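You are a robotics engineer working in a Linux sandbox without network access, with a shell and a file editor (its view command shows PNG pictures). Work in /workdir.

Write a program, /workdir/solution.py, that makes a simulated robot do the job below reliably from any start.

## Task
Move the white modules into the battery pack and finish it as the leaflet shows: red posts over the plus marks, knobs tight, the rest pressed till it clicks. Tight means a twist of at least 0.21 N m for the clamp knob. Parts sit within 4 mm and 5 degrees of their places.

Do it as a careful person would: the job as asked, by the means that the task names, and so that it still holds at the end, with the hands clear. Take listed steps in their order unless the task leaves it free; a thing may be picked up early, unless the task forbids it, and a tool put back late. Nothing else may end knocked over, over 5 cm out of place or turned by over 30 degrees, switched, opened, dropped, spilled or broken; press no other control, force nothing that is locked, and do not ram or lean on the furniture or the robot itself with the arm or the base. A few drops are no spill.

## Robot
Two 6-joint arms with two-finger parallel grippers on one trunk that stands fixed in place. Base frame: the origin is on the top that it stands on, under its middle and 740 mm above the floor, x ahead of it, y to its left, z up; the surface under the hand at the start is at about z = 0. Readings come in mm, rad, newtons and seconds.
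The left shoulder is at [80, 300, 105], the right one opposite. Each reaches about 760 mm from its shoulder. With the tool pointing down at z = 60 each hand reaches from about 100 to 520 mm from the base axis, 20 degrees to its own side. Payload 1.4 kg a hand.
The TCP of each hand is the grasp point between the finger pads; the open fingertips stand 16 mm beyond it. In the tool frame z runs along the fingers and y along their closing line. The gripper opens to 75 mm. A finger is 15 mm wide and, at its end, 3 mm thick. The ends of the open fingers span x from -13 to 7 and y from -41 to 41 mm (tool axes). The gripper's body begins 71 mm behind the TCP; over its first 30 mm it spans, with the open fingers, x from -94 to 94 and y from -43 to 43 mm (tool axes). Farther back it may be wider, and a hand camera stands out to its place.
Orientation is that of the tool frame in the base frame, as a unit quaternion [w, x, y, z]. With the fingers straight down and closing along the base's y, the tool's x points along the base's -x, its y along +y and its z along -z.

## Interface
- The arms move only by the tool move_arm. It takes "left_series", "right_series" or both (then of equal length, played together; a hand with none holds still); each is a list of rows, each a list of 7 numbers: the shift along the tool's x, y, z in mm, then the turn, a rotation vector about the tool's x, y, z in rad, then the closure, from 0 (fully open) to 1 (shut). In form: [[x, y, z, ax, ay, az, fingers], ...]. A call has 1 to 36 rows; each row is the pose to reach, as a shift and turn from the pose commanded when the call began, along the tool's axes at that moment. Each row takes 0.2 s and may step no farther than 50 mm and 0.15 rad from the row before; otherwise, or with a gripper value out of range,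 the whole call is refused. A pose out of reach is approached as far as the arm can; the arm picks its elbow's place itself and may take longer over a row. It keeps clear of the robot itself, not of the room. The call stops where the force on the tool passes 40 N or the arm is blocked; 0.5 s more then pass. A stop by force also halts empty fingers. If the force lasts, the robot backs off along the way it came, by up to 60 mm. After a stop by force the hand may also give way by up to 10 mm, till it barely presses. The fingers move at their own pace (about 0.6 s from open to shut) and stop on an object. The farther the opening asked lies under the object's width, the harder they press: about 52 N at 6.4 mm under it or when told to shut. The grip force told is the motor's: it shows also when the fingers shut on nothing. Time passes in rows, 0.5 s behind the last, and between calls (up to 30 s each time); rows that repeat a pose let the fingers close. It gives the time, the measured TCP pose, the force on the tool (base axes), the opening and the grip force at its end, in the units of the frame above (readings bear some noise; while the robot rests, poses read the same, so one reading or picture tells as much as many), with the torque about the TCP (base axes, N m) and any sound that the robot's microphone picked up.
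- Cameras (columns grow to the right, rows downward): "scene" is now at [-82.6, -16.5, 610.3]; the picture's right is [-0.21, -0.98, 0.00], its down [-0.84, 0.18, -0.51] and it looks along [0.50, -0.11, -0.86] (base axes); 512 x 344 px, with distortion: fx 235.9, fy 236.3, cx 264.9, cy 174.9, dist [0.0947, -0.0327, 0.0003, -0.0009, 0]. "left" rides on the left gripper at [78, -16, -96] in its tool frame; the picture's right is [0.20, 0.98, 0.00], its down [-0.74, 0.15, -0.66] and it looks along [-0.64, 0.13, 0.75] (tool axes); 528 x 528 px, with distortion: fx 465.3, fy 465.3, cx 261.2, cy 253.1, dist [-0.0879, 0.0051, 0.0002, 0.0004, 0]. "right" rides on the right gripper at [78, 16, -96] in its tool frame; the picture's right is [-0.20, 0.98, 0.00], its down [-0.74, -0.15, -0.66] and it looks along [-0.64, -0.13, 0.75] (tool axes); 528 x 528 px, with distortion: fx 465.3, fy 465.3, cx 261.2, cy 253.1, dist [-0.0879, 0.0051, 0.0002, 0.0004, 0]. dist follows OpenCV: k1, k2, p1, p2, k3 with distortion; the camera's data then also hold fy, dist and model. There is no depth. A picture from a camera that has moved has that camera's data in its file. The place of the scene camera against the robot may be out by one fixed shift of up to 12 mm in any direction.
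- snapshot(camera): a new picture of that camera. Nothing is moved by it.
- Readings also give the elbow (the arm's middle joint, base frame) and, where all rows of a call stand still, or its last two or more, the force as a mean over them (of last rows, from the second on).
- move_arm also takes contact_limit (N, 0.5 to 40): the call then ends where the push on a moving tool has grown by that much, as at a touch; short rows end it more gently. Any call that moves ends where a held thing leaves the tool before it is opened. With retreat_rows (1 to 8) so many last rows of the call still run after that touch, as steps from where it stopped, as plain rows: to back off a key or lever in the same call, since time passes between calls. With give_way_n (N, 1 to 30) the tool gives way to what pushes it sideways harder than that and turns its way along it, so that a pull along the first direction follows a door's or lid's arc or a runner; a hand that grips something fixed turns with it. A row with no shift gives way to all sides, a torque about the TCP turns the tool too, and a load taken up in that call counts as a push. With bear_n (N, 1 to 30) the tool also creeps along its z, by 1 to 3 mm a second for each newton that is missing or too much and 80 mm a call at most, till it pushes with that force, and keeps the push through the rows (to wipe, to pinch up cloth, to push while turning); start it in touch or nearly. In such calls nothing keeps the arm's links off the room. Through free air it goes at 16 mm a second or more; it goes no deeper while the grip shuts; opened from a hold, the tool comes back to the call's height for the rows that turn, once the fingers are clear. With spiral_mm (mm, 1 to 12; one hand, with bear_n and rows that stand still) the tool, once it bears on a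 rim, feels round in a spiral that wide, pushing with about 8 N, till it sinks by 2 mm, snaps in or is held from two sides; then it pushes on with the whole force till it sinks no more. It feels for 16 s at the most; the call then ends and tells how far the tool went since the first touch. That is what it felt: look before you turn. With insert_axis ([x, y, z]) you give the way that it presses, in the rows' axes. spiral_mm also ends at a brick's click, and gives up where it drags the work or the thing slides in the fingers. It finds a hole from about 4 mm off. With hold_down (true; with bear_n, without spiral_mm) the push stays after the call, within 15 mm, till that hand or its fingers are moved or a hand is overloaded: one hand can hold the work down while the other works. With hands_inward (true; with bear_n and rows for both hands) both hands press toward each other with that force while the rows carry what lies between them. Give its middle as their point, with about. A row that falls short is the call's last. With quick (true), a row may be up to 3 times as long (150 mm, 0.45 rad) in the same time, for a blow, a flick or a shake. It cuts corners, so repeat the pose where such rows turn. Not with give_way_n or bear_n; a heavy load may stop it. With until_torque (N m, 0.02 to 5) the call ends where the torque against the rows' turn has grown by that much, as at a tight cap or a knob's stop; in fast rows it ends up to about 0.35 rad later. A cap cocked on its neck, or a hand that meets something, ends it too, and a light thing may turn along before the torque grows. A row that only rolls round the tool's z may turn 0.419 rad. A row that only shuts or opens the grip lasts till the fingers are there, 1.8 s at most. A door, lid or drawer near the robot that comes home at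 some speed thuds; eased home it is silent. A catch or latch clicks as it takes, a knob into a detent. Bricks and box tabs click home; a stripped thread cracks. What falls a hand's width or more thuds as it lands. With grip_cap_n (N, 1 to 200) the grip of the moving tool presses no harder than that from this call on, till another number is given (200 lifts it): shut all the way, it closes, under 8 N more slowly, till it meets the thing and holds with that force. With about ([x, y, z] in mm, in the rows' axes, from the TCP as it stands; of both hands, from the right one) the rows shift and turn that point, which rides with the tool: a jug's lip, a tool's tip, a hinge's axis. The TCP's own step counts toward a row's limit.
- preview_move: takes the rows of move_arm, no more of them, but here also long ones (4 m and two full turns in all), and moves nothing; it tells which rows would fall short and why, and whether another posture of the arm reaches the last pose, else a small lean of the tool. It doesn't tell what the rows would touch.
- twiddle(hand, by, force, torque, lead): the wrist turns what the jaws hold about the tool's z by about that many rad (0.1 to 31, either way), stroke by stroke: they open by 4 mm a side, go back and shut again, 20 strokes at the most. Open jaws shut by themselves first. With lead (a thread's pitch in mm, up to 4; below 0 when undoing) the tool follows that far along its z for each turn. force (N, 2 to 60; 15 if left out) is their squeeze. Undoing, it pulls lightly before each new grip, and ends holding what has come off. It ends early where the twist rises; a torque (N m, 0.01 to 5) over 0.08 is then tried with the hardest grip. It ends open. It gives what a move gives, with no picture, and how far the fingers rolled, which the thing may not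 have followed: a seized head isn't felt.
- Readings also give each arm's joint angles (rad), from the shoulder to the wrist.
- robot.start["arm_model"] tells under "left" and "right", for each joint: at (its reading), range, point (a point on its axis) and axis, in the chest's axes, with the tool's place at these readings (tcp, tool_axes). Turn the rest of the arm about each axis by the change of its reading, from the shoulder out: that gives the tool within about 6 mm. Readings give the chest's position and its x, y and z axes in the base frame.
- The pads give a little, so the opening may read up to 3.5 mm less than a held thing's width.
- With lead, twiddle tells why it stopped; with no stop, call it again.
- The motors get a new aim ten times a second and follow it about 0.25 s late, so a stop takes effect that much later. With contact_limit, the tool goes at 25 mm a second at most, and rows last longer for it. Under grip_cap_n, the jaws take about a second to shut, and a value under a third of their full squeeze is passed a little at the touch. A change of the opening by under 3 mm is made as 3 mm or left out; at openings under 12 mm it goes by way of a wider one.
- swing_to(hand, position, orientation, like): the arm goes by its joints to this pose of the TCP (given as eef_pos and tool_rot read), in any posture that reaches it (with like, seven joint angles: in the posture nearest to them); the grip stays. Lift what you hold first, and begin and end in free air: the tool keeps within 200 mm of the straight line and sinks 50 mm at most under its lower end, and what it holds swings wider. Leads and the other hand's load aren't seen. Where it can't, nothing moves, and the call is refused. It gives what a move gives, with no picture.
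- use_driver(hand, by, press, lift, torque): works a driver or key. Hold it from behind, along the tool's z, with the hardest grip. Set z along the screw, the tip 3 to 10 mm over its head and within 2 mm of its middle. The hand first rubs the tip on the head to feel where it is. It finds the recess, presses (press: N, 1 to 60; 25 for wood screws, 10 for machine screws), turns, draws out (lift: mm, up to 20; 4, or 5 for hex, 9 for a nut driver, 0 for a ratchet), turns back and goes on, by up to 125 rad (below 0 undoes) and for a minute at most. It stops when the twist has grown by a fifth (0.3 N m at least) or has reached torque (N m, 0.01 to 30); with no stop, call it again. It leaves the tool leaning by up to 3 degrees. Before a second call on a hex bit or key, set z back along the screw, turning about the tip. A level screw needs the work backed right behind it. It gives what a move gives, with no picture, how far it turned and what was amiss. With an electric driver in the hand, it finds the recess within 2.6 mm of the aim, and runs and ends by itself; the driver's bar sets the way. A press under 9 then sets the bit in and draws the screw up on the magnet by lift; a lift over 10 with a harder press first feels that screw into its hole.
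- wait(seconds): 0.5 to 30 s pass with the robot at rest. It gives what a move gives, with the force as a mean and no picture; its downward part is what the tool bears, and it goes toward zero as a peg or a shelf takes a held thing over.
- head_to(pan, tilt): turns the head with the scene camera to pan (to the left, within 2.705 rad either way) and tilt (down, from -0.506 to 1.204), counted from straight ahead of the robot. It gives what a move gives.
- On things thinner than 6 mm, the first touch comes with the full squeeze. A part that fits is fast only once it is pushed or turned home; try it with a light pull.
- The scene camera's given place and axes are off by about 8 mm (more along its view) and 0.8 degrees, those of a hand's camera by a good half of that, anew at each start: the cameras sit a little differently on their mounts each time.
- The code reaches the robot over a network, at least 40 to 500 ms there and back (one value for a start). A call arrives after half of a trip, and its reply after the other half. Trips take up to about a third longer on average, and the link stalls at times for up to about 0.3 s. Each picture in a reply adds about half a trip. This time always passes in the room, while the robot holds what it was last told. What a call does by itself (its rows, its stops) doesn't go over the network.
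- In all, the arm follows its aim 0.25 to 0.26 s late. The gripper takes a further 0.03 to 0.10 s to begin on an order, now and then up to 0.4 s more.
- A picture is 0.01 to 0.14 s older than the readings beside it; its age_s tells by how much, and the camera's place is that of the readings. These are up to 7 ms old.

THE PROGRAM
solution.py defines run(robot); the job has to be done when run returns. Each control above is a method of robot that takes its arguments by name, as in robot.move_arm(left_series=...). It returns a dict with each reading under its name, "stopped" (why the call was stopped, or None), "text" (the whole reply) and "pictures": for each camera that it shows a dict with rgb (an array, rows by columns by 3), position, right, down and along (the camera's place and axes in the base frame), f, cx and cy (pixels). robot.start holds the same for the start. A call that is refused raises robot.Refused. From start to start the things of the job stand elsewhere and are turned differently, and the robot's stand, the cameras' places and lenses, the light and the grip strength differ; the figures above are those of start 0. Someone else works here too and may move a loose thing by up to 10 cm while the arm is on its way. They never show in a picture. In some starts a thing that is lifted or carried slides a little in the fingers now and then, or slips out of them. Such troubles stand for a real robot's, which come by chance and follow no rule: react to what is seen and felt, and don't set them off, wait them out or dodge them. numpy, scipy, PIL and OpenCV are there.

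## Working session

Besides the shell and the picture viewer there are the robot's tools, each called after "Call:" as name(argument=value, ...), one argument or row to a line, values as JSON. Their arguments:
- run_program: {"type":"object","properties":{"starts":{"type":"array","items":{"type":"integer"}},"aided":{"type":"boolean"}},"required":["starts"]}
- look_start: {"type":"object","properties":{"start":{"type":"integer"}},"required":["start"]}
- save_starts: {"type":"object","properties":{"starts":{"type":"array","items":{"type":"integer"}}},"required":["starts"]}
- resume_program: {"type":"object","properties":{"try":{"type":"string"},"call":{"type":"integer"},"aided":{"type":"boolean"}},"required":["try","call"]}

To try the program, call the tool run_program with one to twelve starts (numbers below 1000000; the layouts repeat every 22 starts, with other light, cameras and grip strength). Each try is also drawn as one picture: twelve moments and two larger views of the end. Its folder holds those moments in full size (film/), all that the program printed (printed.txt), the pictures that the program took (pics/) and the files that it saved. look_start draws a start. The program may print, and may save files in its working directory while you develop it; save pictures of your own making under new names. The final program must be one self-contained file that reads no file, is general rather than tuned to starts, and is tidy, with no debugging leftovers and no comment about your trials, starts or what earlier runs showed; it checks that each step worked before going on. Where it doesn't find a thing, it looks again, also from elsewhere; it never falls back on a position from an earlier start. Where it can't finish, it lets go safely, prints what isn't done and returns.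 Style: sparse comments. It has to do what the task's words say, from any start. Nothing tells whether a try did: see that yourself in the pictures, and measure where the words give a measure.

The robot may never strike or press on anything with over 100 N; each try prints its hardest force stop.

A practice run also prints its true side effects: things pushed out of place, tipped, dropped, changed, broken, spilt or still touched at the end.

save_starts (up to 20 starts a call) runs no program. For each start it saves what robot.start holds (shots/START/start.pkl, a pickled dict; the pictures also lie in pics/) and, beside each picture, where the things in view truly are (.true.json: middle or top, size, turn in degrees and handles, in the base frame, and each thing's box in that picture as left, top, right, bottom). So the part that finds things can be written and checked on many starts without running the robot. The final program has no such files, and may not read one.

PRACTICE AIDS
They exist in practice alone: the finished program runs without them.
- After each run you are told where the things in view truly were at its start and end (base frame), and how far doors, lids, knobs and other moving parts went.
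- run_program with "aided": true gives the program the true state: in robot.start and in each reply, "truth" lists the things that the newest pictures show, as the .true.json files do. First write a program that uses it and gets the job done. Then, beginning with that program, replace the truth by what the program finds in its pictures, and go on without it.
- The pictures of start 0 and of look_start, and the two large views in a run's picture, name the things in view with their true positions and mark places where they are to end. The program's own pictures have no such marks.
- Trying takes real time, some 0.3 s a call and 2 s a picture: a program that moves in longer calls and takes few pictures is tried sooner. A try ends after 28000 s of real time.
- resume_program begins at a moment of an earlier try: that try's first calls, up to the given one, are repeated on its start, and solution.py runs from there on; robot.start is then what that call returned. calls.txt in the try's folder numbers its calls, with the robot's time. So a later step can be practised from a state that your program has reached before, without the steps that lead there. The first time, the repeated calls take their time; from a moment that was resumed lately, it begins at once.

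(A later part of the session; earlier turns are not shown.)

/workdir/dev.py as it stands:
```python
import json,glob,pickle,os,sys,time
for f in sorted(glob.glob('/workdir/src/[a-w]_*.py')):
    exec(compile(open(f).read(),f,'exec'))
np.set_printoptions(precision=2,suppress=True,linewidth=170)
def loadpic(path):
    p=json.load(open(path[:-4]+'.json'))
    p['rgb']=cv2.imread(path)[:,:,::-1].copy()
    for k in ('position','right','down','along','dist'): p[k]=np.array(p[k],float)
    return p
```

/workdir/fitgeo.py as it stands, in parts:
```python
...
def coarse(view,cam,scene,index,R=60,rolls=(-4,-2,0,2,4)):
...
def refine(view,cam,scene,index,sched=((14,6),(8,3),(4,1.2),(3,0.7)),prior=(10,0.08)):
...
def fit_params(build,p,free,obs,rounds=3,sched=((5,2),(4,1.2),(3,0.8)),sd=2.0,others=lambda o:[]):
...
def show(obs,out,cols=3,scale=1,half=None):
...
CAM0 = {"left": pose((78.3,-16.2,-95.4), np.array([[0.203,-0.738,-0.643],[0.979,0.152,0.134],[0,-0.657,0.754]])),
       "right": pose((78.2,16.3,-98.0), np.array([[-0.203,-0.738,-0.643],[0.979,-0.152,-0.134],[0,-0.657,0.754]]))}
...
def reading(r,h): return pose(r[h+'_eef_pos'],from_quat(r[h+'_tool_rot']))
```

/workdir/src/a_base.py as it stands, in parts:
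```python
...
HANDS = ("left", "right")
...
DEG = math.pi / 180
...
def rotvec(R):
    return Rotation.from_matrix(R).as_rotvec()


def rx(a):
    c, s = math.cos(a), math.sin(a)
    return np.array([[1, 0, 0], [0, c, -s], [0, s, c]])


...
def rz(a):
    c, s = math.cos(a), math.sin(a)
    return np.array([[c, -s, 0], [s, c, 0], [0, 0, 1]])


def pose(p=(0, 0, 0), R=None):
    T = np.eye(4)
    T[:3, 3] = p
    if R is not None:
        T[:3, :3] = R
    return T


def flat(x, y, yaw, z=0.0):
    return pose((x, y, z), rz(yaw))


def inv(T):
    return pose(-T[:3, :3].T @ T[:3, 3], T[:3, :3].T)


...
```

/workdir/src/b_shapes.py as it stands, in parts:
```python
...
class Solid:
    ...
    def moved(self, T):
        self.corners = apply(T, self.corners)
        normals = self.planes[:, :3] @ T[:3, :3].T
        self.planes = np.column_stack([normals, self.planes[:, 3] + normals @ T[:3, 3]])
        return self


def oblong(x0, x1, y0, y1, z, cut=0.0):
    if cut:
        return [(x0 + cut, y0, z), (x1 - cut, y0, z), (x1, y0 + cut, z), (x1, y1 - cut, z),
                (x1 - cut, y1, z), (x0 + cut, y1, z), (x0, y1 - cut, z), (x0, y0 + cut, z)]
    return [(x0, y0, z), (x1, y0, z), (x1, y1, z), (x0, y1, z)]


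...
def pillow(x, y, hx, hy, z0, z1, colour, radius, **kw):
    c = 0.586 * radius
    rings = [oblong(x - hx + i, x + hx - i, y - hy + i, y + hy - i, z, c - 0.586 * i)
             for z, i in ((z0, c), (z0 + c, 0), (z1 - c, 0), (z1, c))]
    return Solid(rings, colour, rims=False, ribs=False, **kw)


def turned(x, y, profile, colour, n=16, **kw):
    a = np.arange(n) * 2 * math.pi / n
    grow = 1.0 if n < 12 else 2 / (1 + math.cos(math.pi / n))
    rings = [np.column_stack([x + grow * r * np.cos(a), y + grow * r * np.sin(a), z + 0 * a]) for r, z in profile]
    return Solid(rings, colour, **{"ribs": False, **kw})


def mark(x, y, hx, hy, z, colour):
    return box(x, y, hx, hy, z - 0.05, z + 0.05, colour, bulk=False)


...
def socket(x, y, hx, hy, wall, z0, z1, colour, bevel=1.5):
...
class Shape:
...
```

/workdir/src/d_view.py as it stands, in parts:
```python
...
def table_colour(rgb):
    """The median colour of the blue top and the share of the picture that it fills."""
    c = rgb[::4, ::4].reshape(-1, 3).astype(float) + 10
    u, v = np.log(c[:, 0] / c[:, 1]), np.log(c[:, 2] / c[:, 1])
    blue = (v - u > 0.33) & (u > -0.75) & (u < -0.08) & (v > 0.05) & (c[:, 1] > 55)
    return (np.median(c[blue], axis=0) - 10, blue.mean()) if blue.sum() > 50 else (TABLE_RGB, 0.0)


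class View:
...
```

View /workdir/v/m.png

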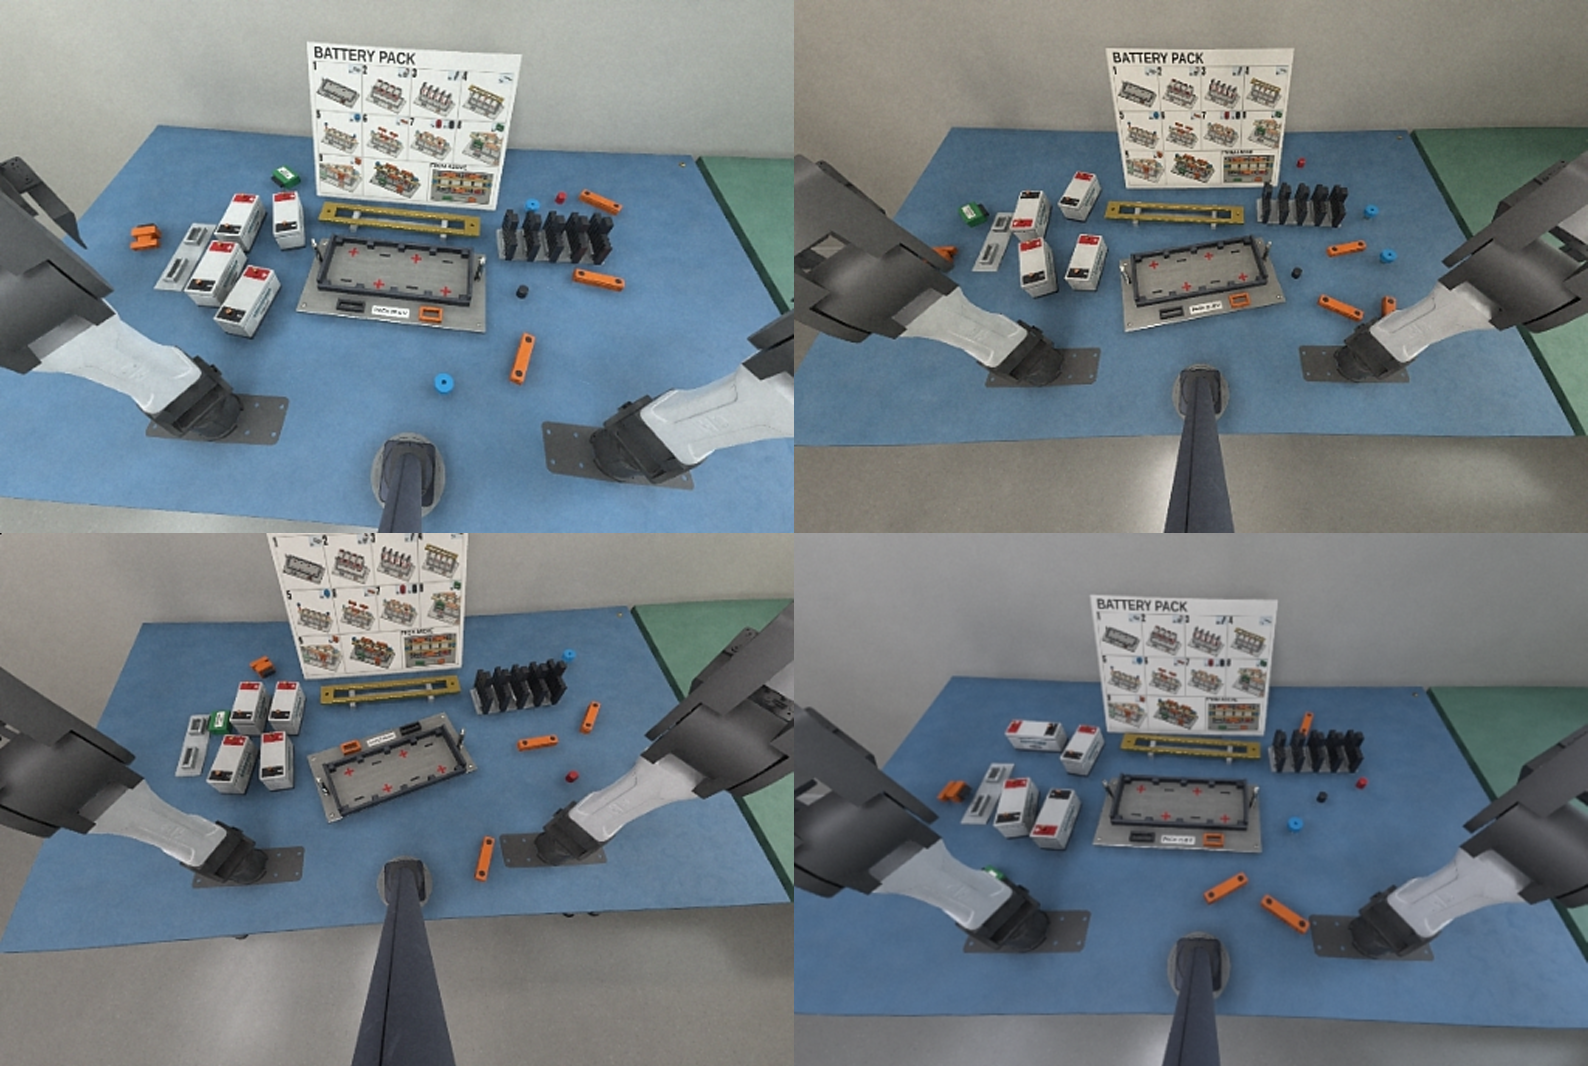

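View /workdir/v/m2.png

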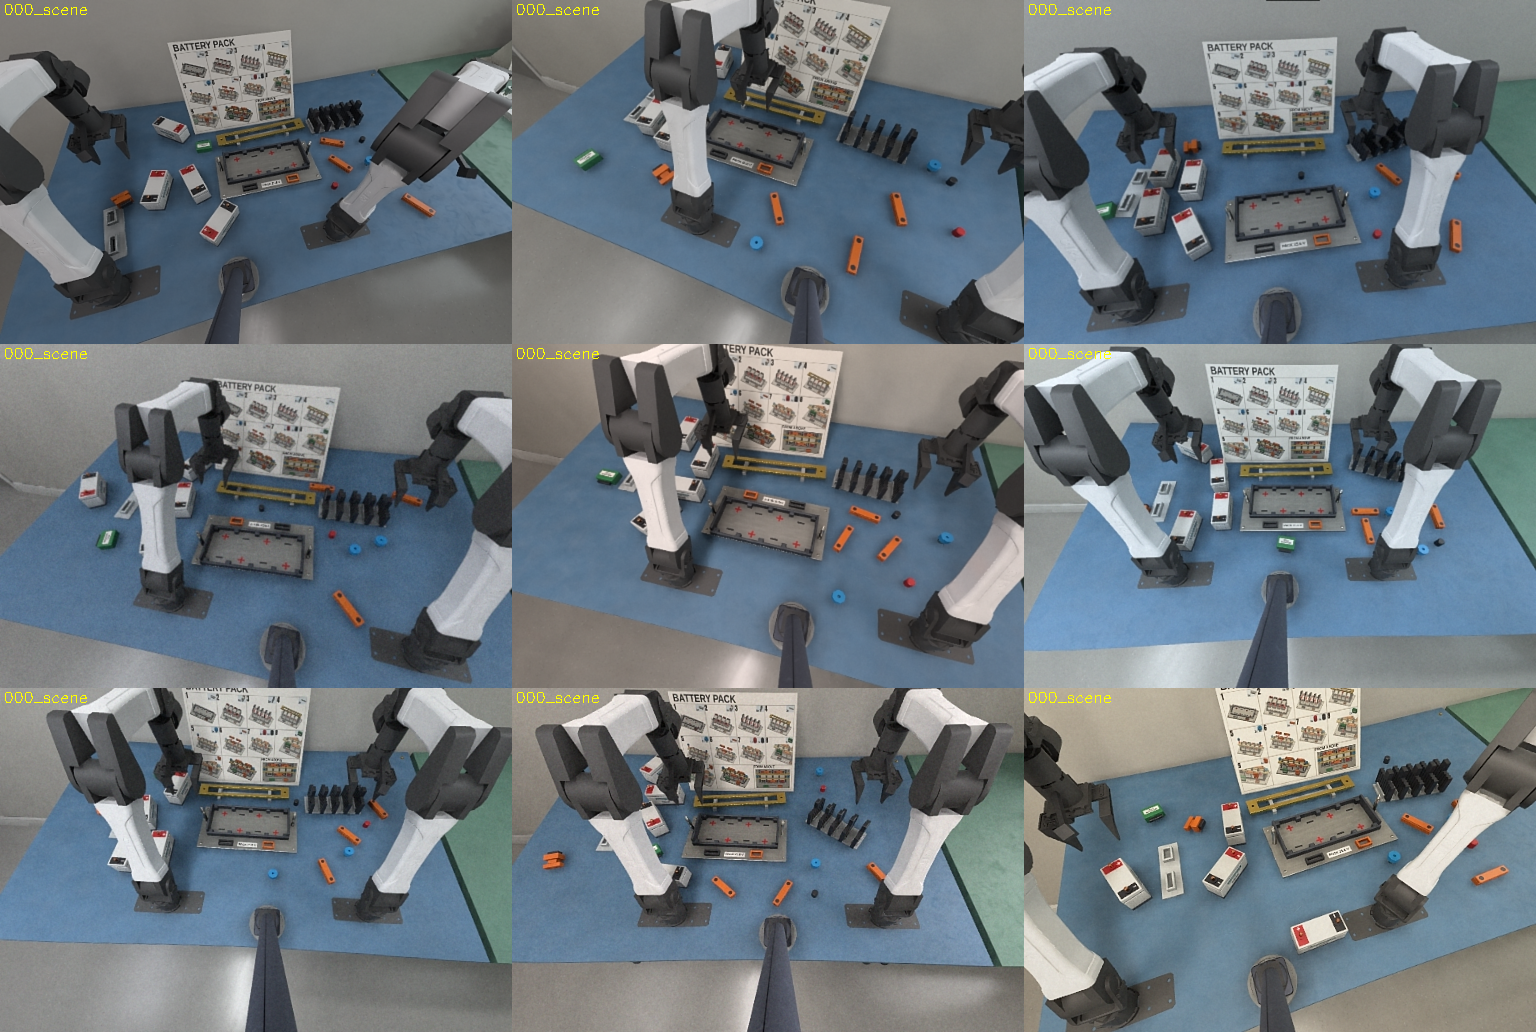

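```bash
cd /workdir
cat > src/c_models.py <<'E'


# The robot. A finger, in the tool's frame: height, least and greatest x, inner and outer face.

FINGER = ((16.0, -5.7, 6.0, 0.0, 2.9), (-11.4, -30.3, 6.2, 0.85, 7.7), (-52.0, -53.5, 6.3, 2.0, 24.5),
          (-71.0, -94.0, 8.0, 2.0, 25.0))
LINKS = [Shape([box(x, 0, hx, hy, z0, z1, "any", edges=False) for x, hx, hy, z0, z1 in boxes]) for boxes in (
    [(5, 52, 50, -105, 45)], [(0, 38, 48, -35, 305)], [(-45, 50, 42, -40, 280)], [(0, 42, 42, -35, 110)],
    [(0, 40, 40, -30, 30)], [(0, 40, 40, 0, 70)])]
TRUNK = Shape([turned(0, 0, ((58, 0), (58, 14)), "any", edges=False), box(0, 0, 36, 36, 0, 40, "any", edges=False),
               box(0, 0, 24, 24, 0, 560, "any", edges=False)] +
              [s for y in (-300, 300) for s in (box(60, y, 42, 104, 0, 5, "any", edges=False),
                                                box(60, y, 45, 45, 0, 150, "any", edges=False))])


@functools.lru_cache(8)
def gripper_shape(gap):
    solids = [box(-42, 0, 54, 75, -100, -63, "dark", edges=False)]
    for s in (-1, 1):
        rings = [oblong(x0, x1, *sorted((s * (gap / 2 + i), s * (gap / 2 + o))), z) for z, x0, x1, i, o in FINGER]
        solids += [Solid(rings[k:k + 2], "dark", rims=False, ribs=False, edges=k < 2) for k in range(3)]
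    return Shape(solids)


# The parts, upright, with the origin in the middle of the foot.

BAY, POST, STUD, FLOOR = 66.0, 43.0, 160.0, 10.0
BOTH = (-1, 1)


def ramp(x0, x1, y0, y1, z0, z1, bevel, inset, colour):
    rings = [oblong(x0, x1, y0, y1, z0), oblong(x0, x1, y0, y1, z1 - bevel),
             oblong(*(np.array([x0, x1, y0, y1]) + bevel * np.array(inset)), z1)]
    return Solid(rings, colour)


def chassis_solids():
    solids = [box(0, -24, 175.6, 89.5, FLOOR - 0.1, FLOOR, "steel"), box(0, -24, 175, 89, 0, FLOOR - 0.2, "any", edges=False)]
    for s in BOTH:
        solids += [ramp(-146.0, 146.0, 58.5, 65.5, FLOOR, 27.5, 2.0, (0, 0, 1, 0), "dark"),
                   ramp(139.7, 146.8, -58.5, 58.5, FLOOR, 38.0, 2.0, (1, 0, 0, 0), "dark"),
                   turned(STUD, 0, ((6, FLOOR), (6, 67)), "shiny"), turned(STUD, 0, ((3, 67), (3, 83), (2, 84)), "shiny")]
        solids += [ramp(k * BAY - 7.25, k * BAY + 7.25, 48.4, 59.0, FLOOR, 28.0, 2.5, (1, -1, 1, 0), "dark") for k in range(-2, 3)]
        solids += [mark((k - 1.5) * BAY, 36, 11, 2.75, FLOOR, "dark" if k % 2 else "red") for k in range(4)]
        solids += [mark((k - 1.5) * BAY, 36, 2.75, 11, FLOOR, "red") for k in (0, 2)]
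        if s < 0:
            for solid in solids[2:]:
                solid.moved(flat(0, 0, math.pi))
    return solids + socket(-75, -94, 25.55, 9.57, 5, FLOOR, 21.2, "dark") + socket(75, -94, 20.55, 12.55, 5, FLOOR, 21.2, "orange")
E
cat > parts0.py <<'E'
def G(p): return type('P',(),p)
PAR={}
PAR['module']=dict(hx=25,hy=58,fz=4,fi=1.5,top=57,r=1.5,px=21.5,p0=31,p1=55,post=43,cr=10,cz=59,pr=4,pz=72,pc=1.5)
def module(p):
    g=G(p)
    S=[Solid([oblong(-g.hx+i,g.hx-i,-g.hy+i,g.hy-i,z,0.8) for z,i in ((0,g.fi),(g.fz,0.3))],'dark',rims=False,ribs=False),pillow(0,0,g.hx,g.hy,g.fz-0.5,g.top,'white',g.r)]
    for s,c in ((1,'red'),(-1,'dark')):
        S+=[mark(0,s*(g.p0+g.p1)/2,g.px,(g.p1-g.p0)/2,g.top,c),turned(0,s*g.post,((g.cr,g.top),(g.cr,g.cz)),c),turned(0,s*g.post,((g.pr,g.cz),(g.pr,g.pz-g.pc),(g.pr-g.pc,g.pz)),'copper',n=12,rims=False)]
    return Shape(S)
PAR['spacer']=dict(hx=6.5,hy=47.5,top=57,tx=6.5,ty=11,tz=81,b=1.5)
def spacer(p):
    g=G(p)
    return Shape([box(0,0,g.hx,g.hy,0,g.top,'dark'),box(0,0,g.tx,g.ty,g.top,g.tz,'dark',g.b)])
PAR['frame']=dict(hx=176,hy=27,sx=146,sy=14,t=8,hr=3.6)
def frame(p):
    g=G(p);S=[]
    for s in (-1,1):
        S+=[box(0,s*(g.hy+g.sy)/2,g.sx,(g.hy-g.sy)/2,0,g.t,'brass'),box(s*(g.hx+g.sx)/2,0,(g.hx-g.sx)/2,g.hy,0,g.t,'brass'),dot(s*160,0,g.hr,g.t,'any')]
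    return Shape(S)
PAR['knob']=dict(hr=7.5,hz=14,R=15,top=30,b=0.6,o=3.2)
def knob(p):
    g=G(p)
    return Shape([turned(0,0,((g.hr,0),(g.hr,g.hz)),'shiny'),turned(0,0,((g.R,g.hz),(g.R,g.top)),'sky',n=10),dot(0,0,g.o,g.top,'any')])
PAR['link']=dict(hx=44,hy=10,top=18,r=1.5,dx=33,dr=6)
def link(p):
    g=G(p)
    return Shape([pillow(0,0,g.hx,g.hy,0,g.top,'orange',g.r)]+[dot(s*g.dx,0,g.dr,g.top,'dark') for s in (-1,1)])
PAR['cap']=dict(R=10,top=21,b=2)
def cap(p,c='red'):
    g=G(p)
    return Shape([turned(0,0,((g.R,0),(g.R,g.top-g.b),(g.R-g.b,g.top)),c)])
PAR['monitor']=dict(bx=20,by=4,bz=10,hx=28,hy=11,top=50,r=2,lx=22,l0=20,l1=40)
def monitor(p):
    g=G(p)
    return Shape([box(0,0,g.bx,g.by,0,g.bz+1,'dark'),pillow(0,0,g.hx,g.hy,g.bz,g.top,'green',g.r),
        mark(0,(g.l0+g.l1)/2,g.lx,(g.l1-g.l0)/2,g.hy,'white').moved(pose((0,0,0),rx(math.pi/2)))])
PAR['plug']=dict(bx=15,by=7,bz=10,hx=22,hy=13,h1=28,nx=12,ny=7,n1=42,tx=26,ty=9,top=54,r=2,r2=2.5)
def plug(p):
    g=G(p)
    return Shape([box(0,0,g.bx,g.by,0,g.bz+1,'dark'),pillow(0,0,g.hx,g.hy,g.bz,g.h1,'orange',g.r),box(0,0,g.nx,g.ny,g.h1-1,g.n1+1,'orange'),pillow(0,0,g.tx,g.ty,g.n1,g.top,'orange',g.r2)])
PAR['stand']=dict(hx=85,hy=20,t=4,ax=-45,bx=50,ahx=25.55,ahy=9.57,bhx=20.55,bhy=12.55,top=15)
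def stand(p):
    g=G(p)
    return Shape([box(0,0,g.hx,g.hy,0,g.t,'steel')]+socket(g.ax,0,g.ahx,g.ahy,5,g.t,g.top,'steel')+socket(g.bx,0,g.bhx,g.bhy,5,g.t,g.top,'steel'))
PAR['rack']=dict(hx=106,hy=40,t=6,gx=9,gw=2,gy=30,gz=16)
def rack(p):
    g=G(p)
    return Shape([box(0,0,g.hx,g.hy,0,g.t,'steel')]+[box(k*44+s*g.gx,0,g.gw,g.gy,g.t,g.gz,'steel') for k in range(-2,3) for s in (-1,1)])
PAR['rest']=dict(x=100,hx=6,hy=40,top=14,sy=8,sz=4)
def rest(p):
    g=G(p)
    return Shape([box(s*g.x,0,g.hx,g.hy,0,g.top,'steel') for s in (-1,1)]+[box(0,0,g.x,g.sy,0,g.sz,'steel')])
E
sed -i '1s/.*/import functools\nimport math/' src/a_base.py
cat > t11.py <<'E'
exec(open('fitgeo.py').read());exec(open('parts0.py').read())
mounts=pickle.load(open('mounts.pkl','rb'))
D='runs/004_start0/pics/'
TB={h:table_colour(loadpic(D+f'000_{h}.png')['rgb'])[0] for h in HANDS}
def ob(n,T,sh,others=(),yaws=(0,),R=60):
    f=glob.glob(D+'%03d_*.png'%n)[0];h=f.split('_')[-1][:-4];v=View(loadpic(f),TB[h])
    M=mounts[0,h];cam=v.told@inv(CAM0[h])@M;gs=gripper_shape(75);best=None
    for y in yaws:
        Ty=pose(T[:3,3],rz(y*DEG)@T[:3,:3])
        c,sc=coarse(v,cam,[(sh,Ty),(gs,cam@inv(M))],0,R=R,rolls=(-4,0,4))
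        if best is None or sc>best[0]: best=(sc,c,Ty,y)
    sc,cam,T,y=best
    for sched in (((14,6),(8,3)),((6,2),(4,1.2))):
        cam,E,w,res=refine(v,cam,[(sh,T),(gs,cam@inv(M))]+list(others),0,sched,(12,0.03))
    print(n,round(sc,2),y,w.mean().round(2))
    return dict(view=v,cam=cam,T=T,others=[(gs,cam@inv(M))]+list(others),E=E,w=w,prior=(12,0.03))
k=sys.argv[1];p=PAR[k];B=globals()[k];sh=B(p)
def lying(x,y,yaw,h,c): return flat(x,y,yaw*DEG)@pose((0,-c,h),rx(-math.pi/2))
if k=='module':
    A,Bm=flat(284,208,-100*DEG),flat(427,112,-103*DEG)
    obs=[ob(n,T,sh) for n,T in ((77,A),(80,A),(82,Bm),(85,Bm),(87,Bm))];free=[x for x in p if x not in('hy','r','pc')]
if k=='link':
    obs=[ob(n,T,sh) for n,T in ((36,flat(250,-429,math.pi)),(41,flat(395,-650,-166*DEG)),(18,flat(604,-516,148*DEG)),(25,flat(604,-516,148*DEG)))];free=['hy','dx','dr','r']
if k=='monitor':
    obs=[ob(n,lying(255,301,0,11,25),sh,yaws=range(0,360,15),R=80) for n in (77,90,92,95)];free=[x for x in p if x not in('hx','hy','top')]
if k=='plug':
    obs=[ob(n,lying(395,360,0,13,27),sh,yaws=range(0,360,15),R=80) for n in (90,95,97,100,102)];free=[x for x in p if x not in('hy','top')]
if k=='frame':
    obs=[ob(n,flat(477,-137,-97*DEG,14),sh) for n in (68,71,73,82,85,109)];free=['sx','sy','hr']
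fit_params(B,p,free,obs,sched=((9,4),(7,3),(5,2),(4,1.2),(3,0.8),(3,0.7)))
show(obs,'v/m.png',3,half=130)
E
export OMP_NUM_THREADS=1 OPENBLAS_NUM_THREADS=1; for k in link frame monitor module plug; do python t11.py $k; cp v/m.png v/$k.png; done
```

```text
36 0.86 0 0.71
41 0.68 0 0.79
18 0.89 0 0.82
25 0.78 0 0.83
hy=9.79(0.04) dx=33.23(0.06) dr=6.09(0.03) r=1.20(0.13)
inlier 0.7855485244402284 rms 0.25086147442447865
68 0.4 0 0.5
71 0.46 0 0.57
73 0.36 0 0.53
82 0.53 0 0.58
85 0.59 0 0.5
109 0.43 0 0.58
sx=144.22(0.07) sy=15.08(0.02) hr=4.15(0.05)
inlier 0.536241277455492 rms 0.3448247381551428
77 0.59 240 0.51
90 0.53 60 0.5
92 0.32 75 0.48
95 0.27 60 0.47
bx=18.34(0.10) by=3.61(0.15) bz=10.48(0.07) r=2.38(0.15) lx=22.27(0.06) l0=20.19(0.06) l1=36.53(0.06)
inlier 0.5371883764677787 rms 0.4071079919621525
77 0.76 0 0.73
80 0.73 0 0.71
82 0.65 0 0.73
85 0.69 0 0.66
87 0.61 0 0.7
hx=24.96(0.02) fz=7.81(0.19) fi=-0.18(0.09) top=57.02(0.19) px=21.02(0.03) p0=32.29(0.04) p1=54.77(0.05) post=43.30(0.04) cr=8.94(0.02) cz=59.74(0.20) pr=3.93(0.03) pz=71.03(0.21)
inlier 0.7461910173041729 rms 0.25794066617418576
90 0.33 285 nan
95 0.31 315 0.32
97 0.2 180 0.01
100 0.36 315 0.29
102 0.22 315 0.26
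bx=15.85(0.23) by=8.31(0.24) bz=12.00(0.23) hx=20.85(0.14) h1=26.58(0.22) nx=12.33(0.12) ny=6.01(0.13) n1=40.69(0.28) tx=25.98(0.18) ty=8.19(0.25) r=3.28(0.24) r2=1.73(0.41)
inlier nan rms nan/workdir/t11.py:15: RuntimeWarning: Mean of empty slice.
  print(n,round(sc,2),y,w.mean().round(2))
numpy/_core/_methods.py:144: RuntimeWarning: invalid value encountered in scalar divide
  ret = ret.dtype.type(ret / rcount)
<string>:66: RuntimeWarning: Mean of empty slice.
<string>:66: RuntimeWarning: invalid value encountered in scalar divide
Traceback (most recent call last):
  File "/workdir/t11.py", line 31, in <module>
    show(obs,'v/m.png',3,half=130)
    ~~~~^^^^^^^^^^^^^^^^^^^^^^^^^^
  File "<string>", line 73, in show
ValueError: zero-size array to reduction operation minimum which has no identity
```

```bash
cd /workdir && cat > t10.py <<'E'
exec(open('fitgeo.py').read())
np.set_printoptions(precision=4)
for h in HANDS:
    Ms=[]
    for s in range(20):
        d=pickle.load(open(f'shots/{s}/start.pkl','rb'));M=inv(reading(d,h))@View(d['pictures'][h]).told
        Ms.append(np.r_[M[:3,3],rotvec(M[:3,:3])])
    print(np.mean(Ms,0),np.std(Ms,0))
mounts=pickle.load(open('mounts.pkl','rb'))
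for h in HANDS:
    X=np.array([np.r_[mounts[s,h][:3,3],rotvec(mounts[s,h][:3,:3])] for s in range(20)]);print(X.mean(0),X.std(0))
for s in range(20):
    d=pickle.load(open(f'shots/{s}/start.pkl','rb'));p=d['pictures']['scene']
    print(s,p['position'],d['head pan, tilt'],round(p['f']),d['left_eef_pos'],d['right_eef_pos'],d['chest position'])
E
python t10.py
```

```text
[ 78.338  -16.1459 -95.438   -0.5997  -0.4876   1.3035] [0.3578 0.461  0.1871 0.0014 0.0009 0.0012]
[ 78.1154  16.1769 -97.8887  -0.5147  -0.6328   1.6893] [0.2903 0.3116 0.2492 0.0015 0.0014 0.0011]
[ 78.1711 -15.8755 -95.1929  -0.6008  -0.4872   1.3047] [3.6135 3.0145 4.0312 0.0031 0.0024 0.0032]
[ 78.3509  17.0296 -94.907   -0.5155  -0.6312   1.6896] [3.0036 2.126  2.8881 0.0028 0.0027 0.0018]
0 [-82.6 -16.5 610.3] [-0.209, 1.031] 236 [400.6, 292.4, 117.9] [187.8, -630.5, 117.2] [-0.1, -0.1, 105.2]
1 [-80.8 -21.8 613.1] [-0.269, 0.997] 203 [399.0, 292.4, 120.1] [158.9, -536.9, 124.7] [-0.1, -0.1, 104.9]
2 [-83.7  30.7 613.4] [0.382, 0.995] 247 [400.4, 291.9, 114.9] [400.5, -292.6, 122.8] [0.0, -0.1, 105.0]
3 [-75.3   8.  616.3] [0.094, 0.958] 233 [399.7, 292.0, 115.2] [398.6, -292.7, 122.3] [0.0, -0.2, 105.1]
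4 [-72.5 -10.6 619.8] [-0.122, 0.92] 235 [396.4, 292.4, 117.5] [400.3, -293.6, 122.4] [0.1, -0.1, 105.0]
5 [-80.7  -0.5 610.4] [-0.005, 1.03] 194 [399.5, 291.8, 115.4] [398.9, -292.4, 122.6] [-0.1, -0.1, 104.9]
6 [-75.3  18.4 618.1] [0.213, 0.937] 225 [398.4, 292.2, 108.0] [399.4, -292.4, 122.4] [0.1, -0.1, 105.0]
7 [-82.1  18.2 611. ] [0.229, 1.023] 228 [399.9, 291.9, 115.7] [399.8, -293.3, 122.5] [0.1, 0.1, 104.9]
8 [-83.4  -2.1 608. ] [-0.028, 1.063] 196 [395.8, 292.7, 124.5] [400.2, -293.7, 122.2] [0.1, 0.1, 104.9]
9 [-88.    3.9 604.2] [0.052, 1.114] 198 [398.9, 292.1, 114.5] [400.0, -292.8, 122.4] [0.1, -0.1, 104.9]
10 [-88.7  -4.6 603.6] [-0.065, 1.121] 193 [398.7, 291.6, 116.2] [400.5, -291.9, 123.1] [0.1, -0.1, 104.9]
11 [-84.8   1.  606.7] [0.014, 1.079] 205 [398.2, 291.8, 116.4] [399.1, -292.4, 122.7] [0.0, -0.1, 105.0]
12 [-82.2 -24.5 612.6] [-0.305, 1.004] 258 [400.2, 293.0, 127.1] [188.2, -629.1, 112.8] [0.1, 0.2, 104.9]
13 [-77.5   8.6 614. ] [0.103, 0.986] 251 [400.3, 292.9, 116.2] [398.3, -292.7, 123.0] [0.0, -0.1, 105.0]
14 [-79.5  34.9 619.3] [0.408, 0.923] 233 [399.4, 292.1, 116.4] [400.1, -294.1, 122.3] [-0.0, -0.1, 105.0]
15 [-99.9  29.1 600.1] [0.45, 1.171] 197 [398.7, 291.9, 115.5] [400.7, -293.0, 122.8] [0.1, 0.0, 105.0]
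16 [-84.1  25.2 611.1] [0.319, 1.023] 193 [400.3, 291.9, 115.5] [400.2, -292.5, 121.8] [0.0, -0.0, 105.0]
17 [-75.5   0.5 615.7] [0.005, 0.965] 208 [400.2, 292.2, 116.5] [400.0, -293.2, 124.0] [-0.0, -0.0, 105.1]
18 [-91.1 -16.3 603.1] [-0.232, 1.127] 202 [400.4, 292.8, 116.6] [188.0, -630.5, 116.2] [-0.1, -0.0, 104.9]
19 [-95.3  25.  602.1] [0.37, 1.143] 194 [396.9, 291.6, 118.3] [399.9, -292.7, 122.8] [0.0, 0.2, 105.0]
```

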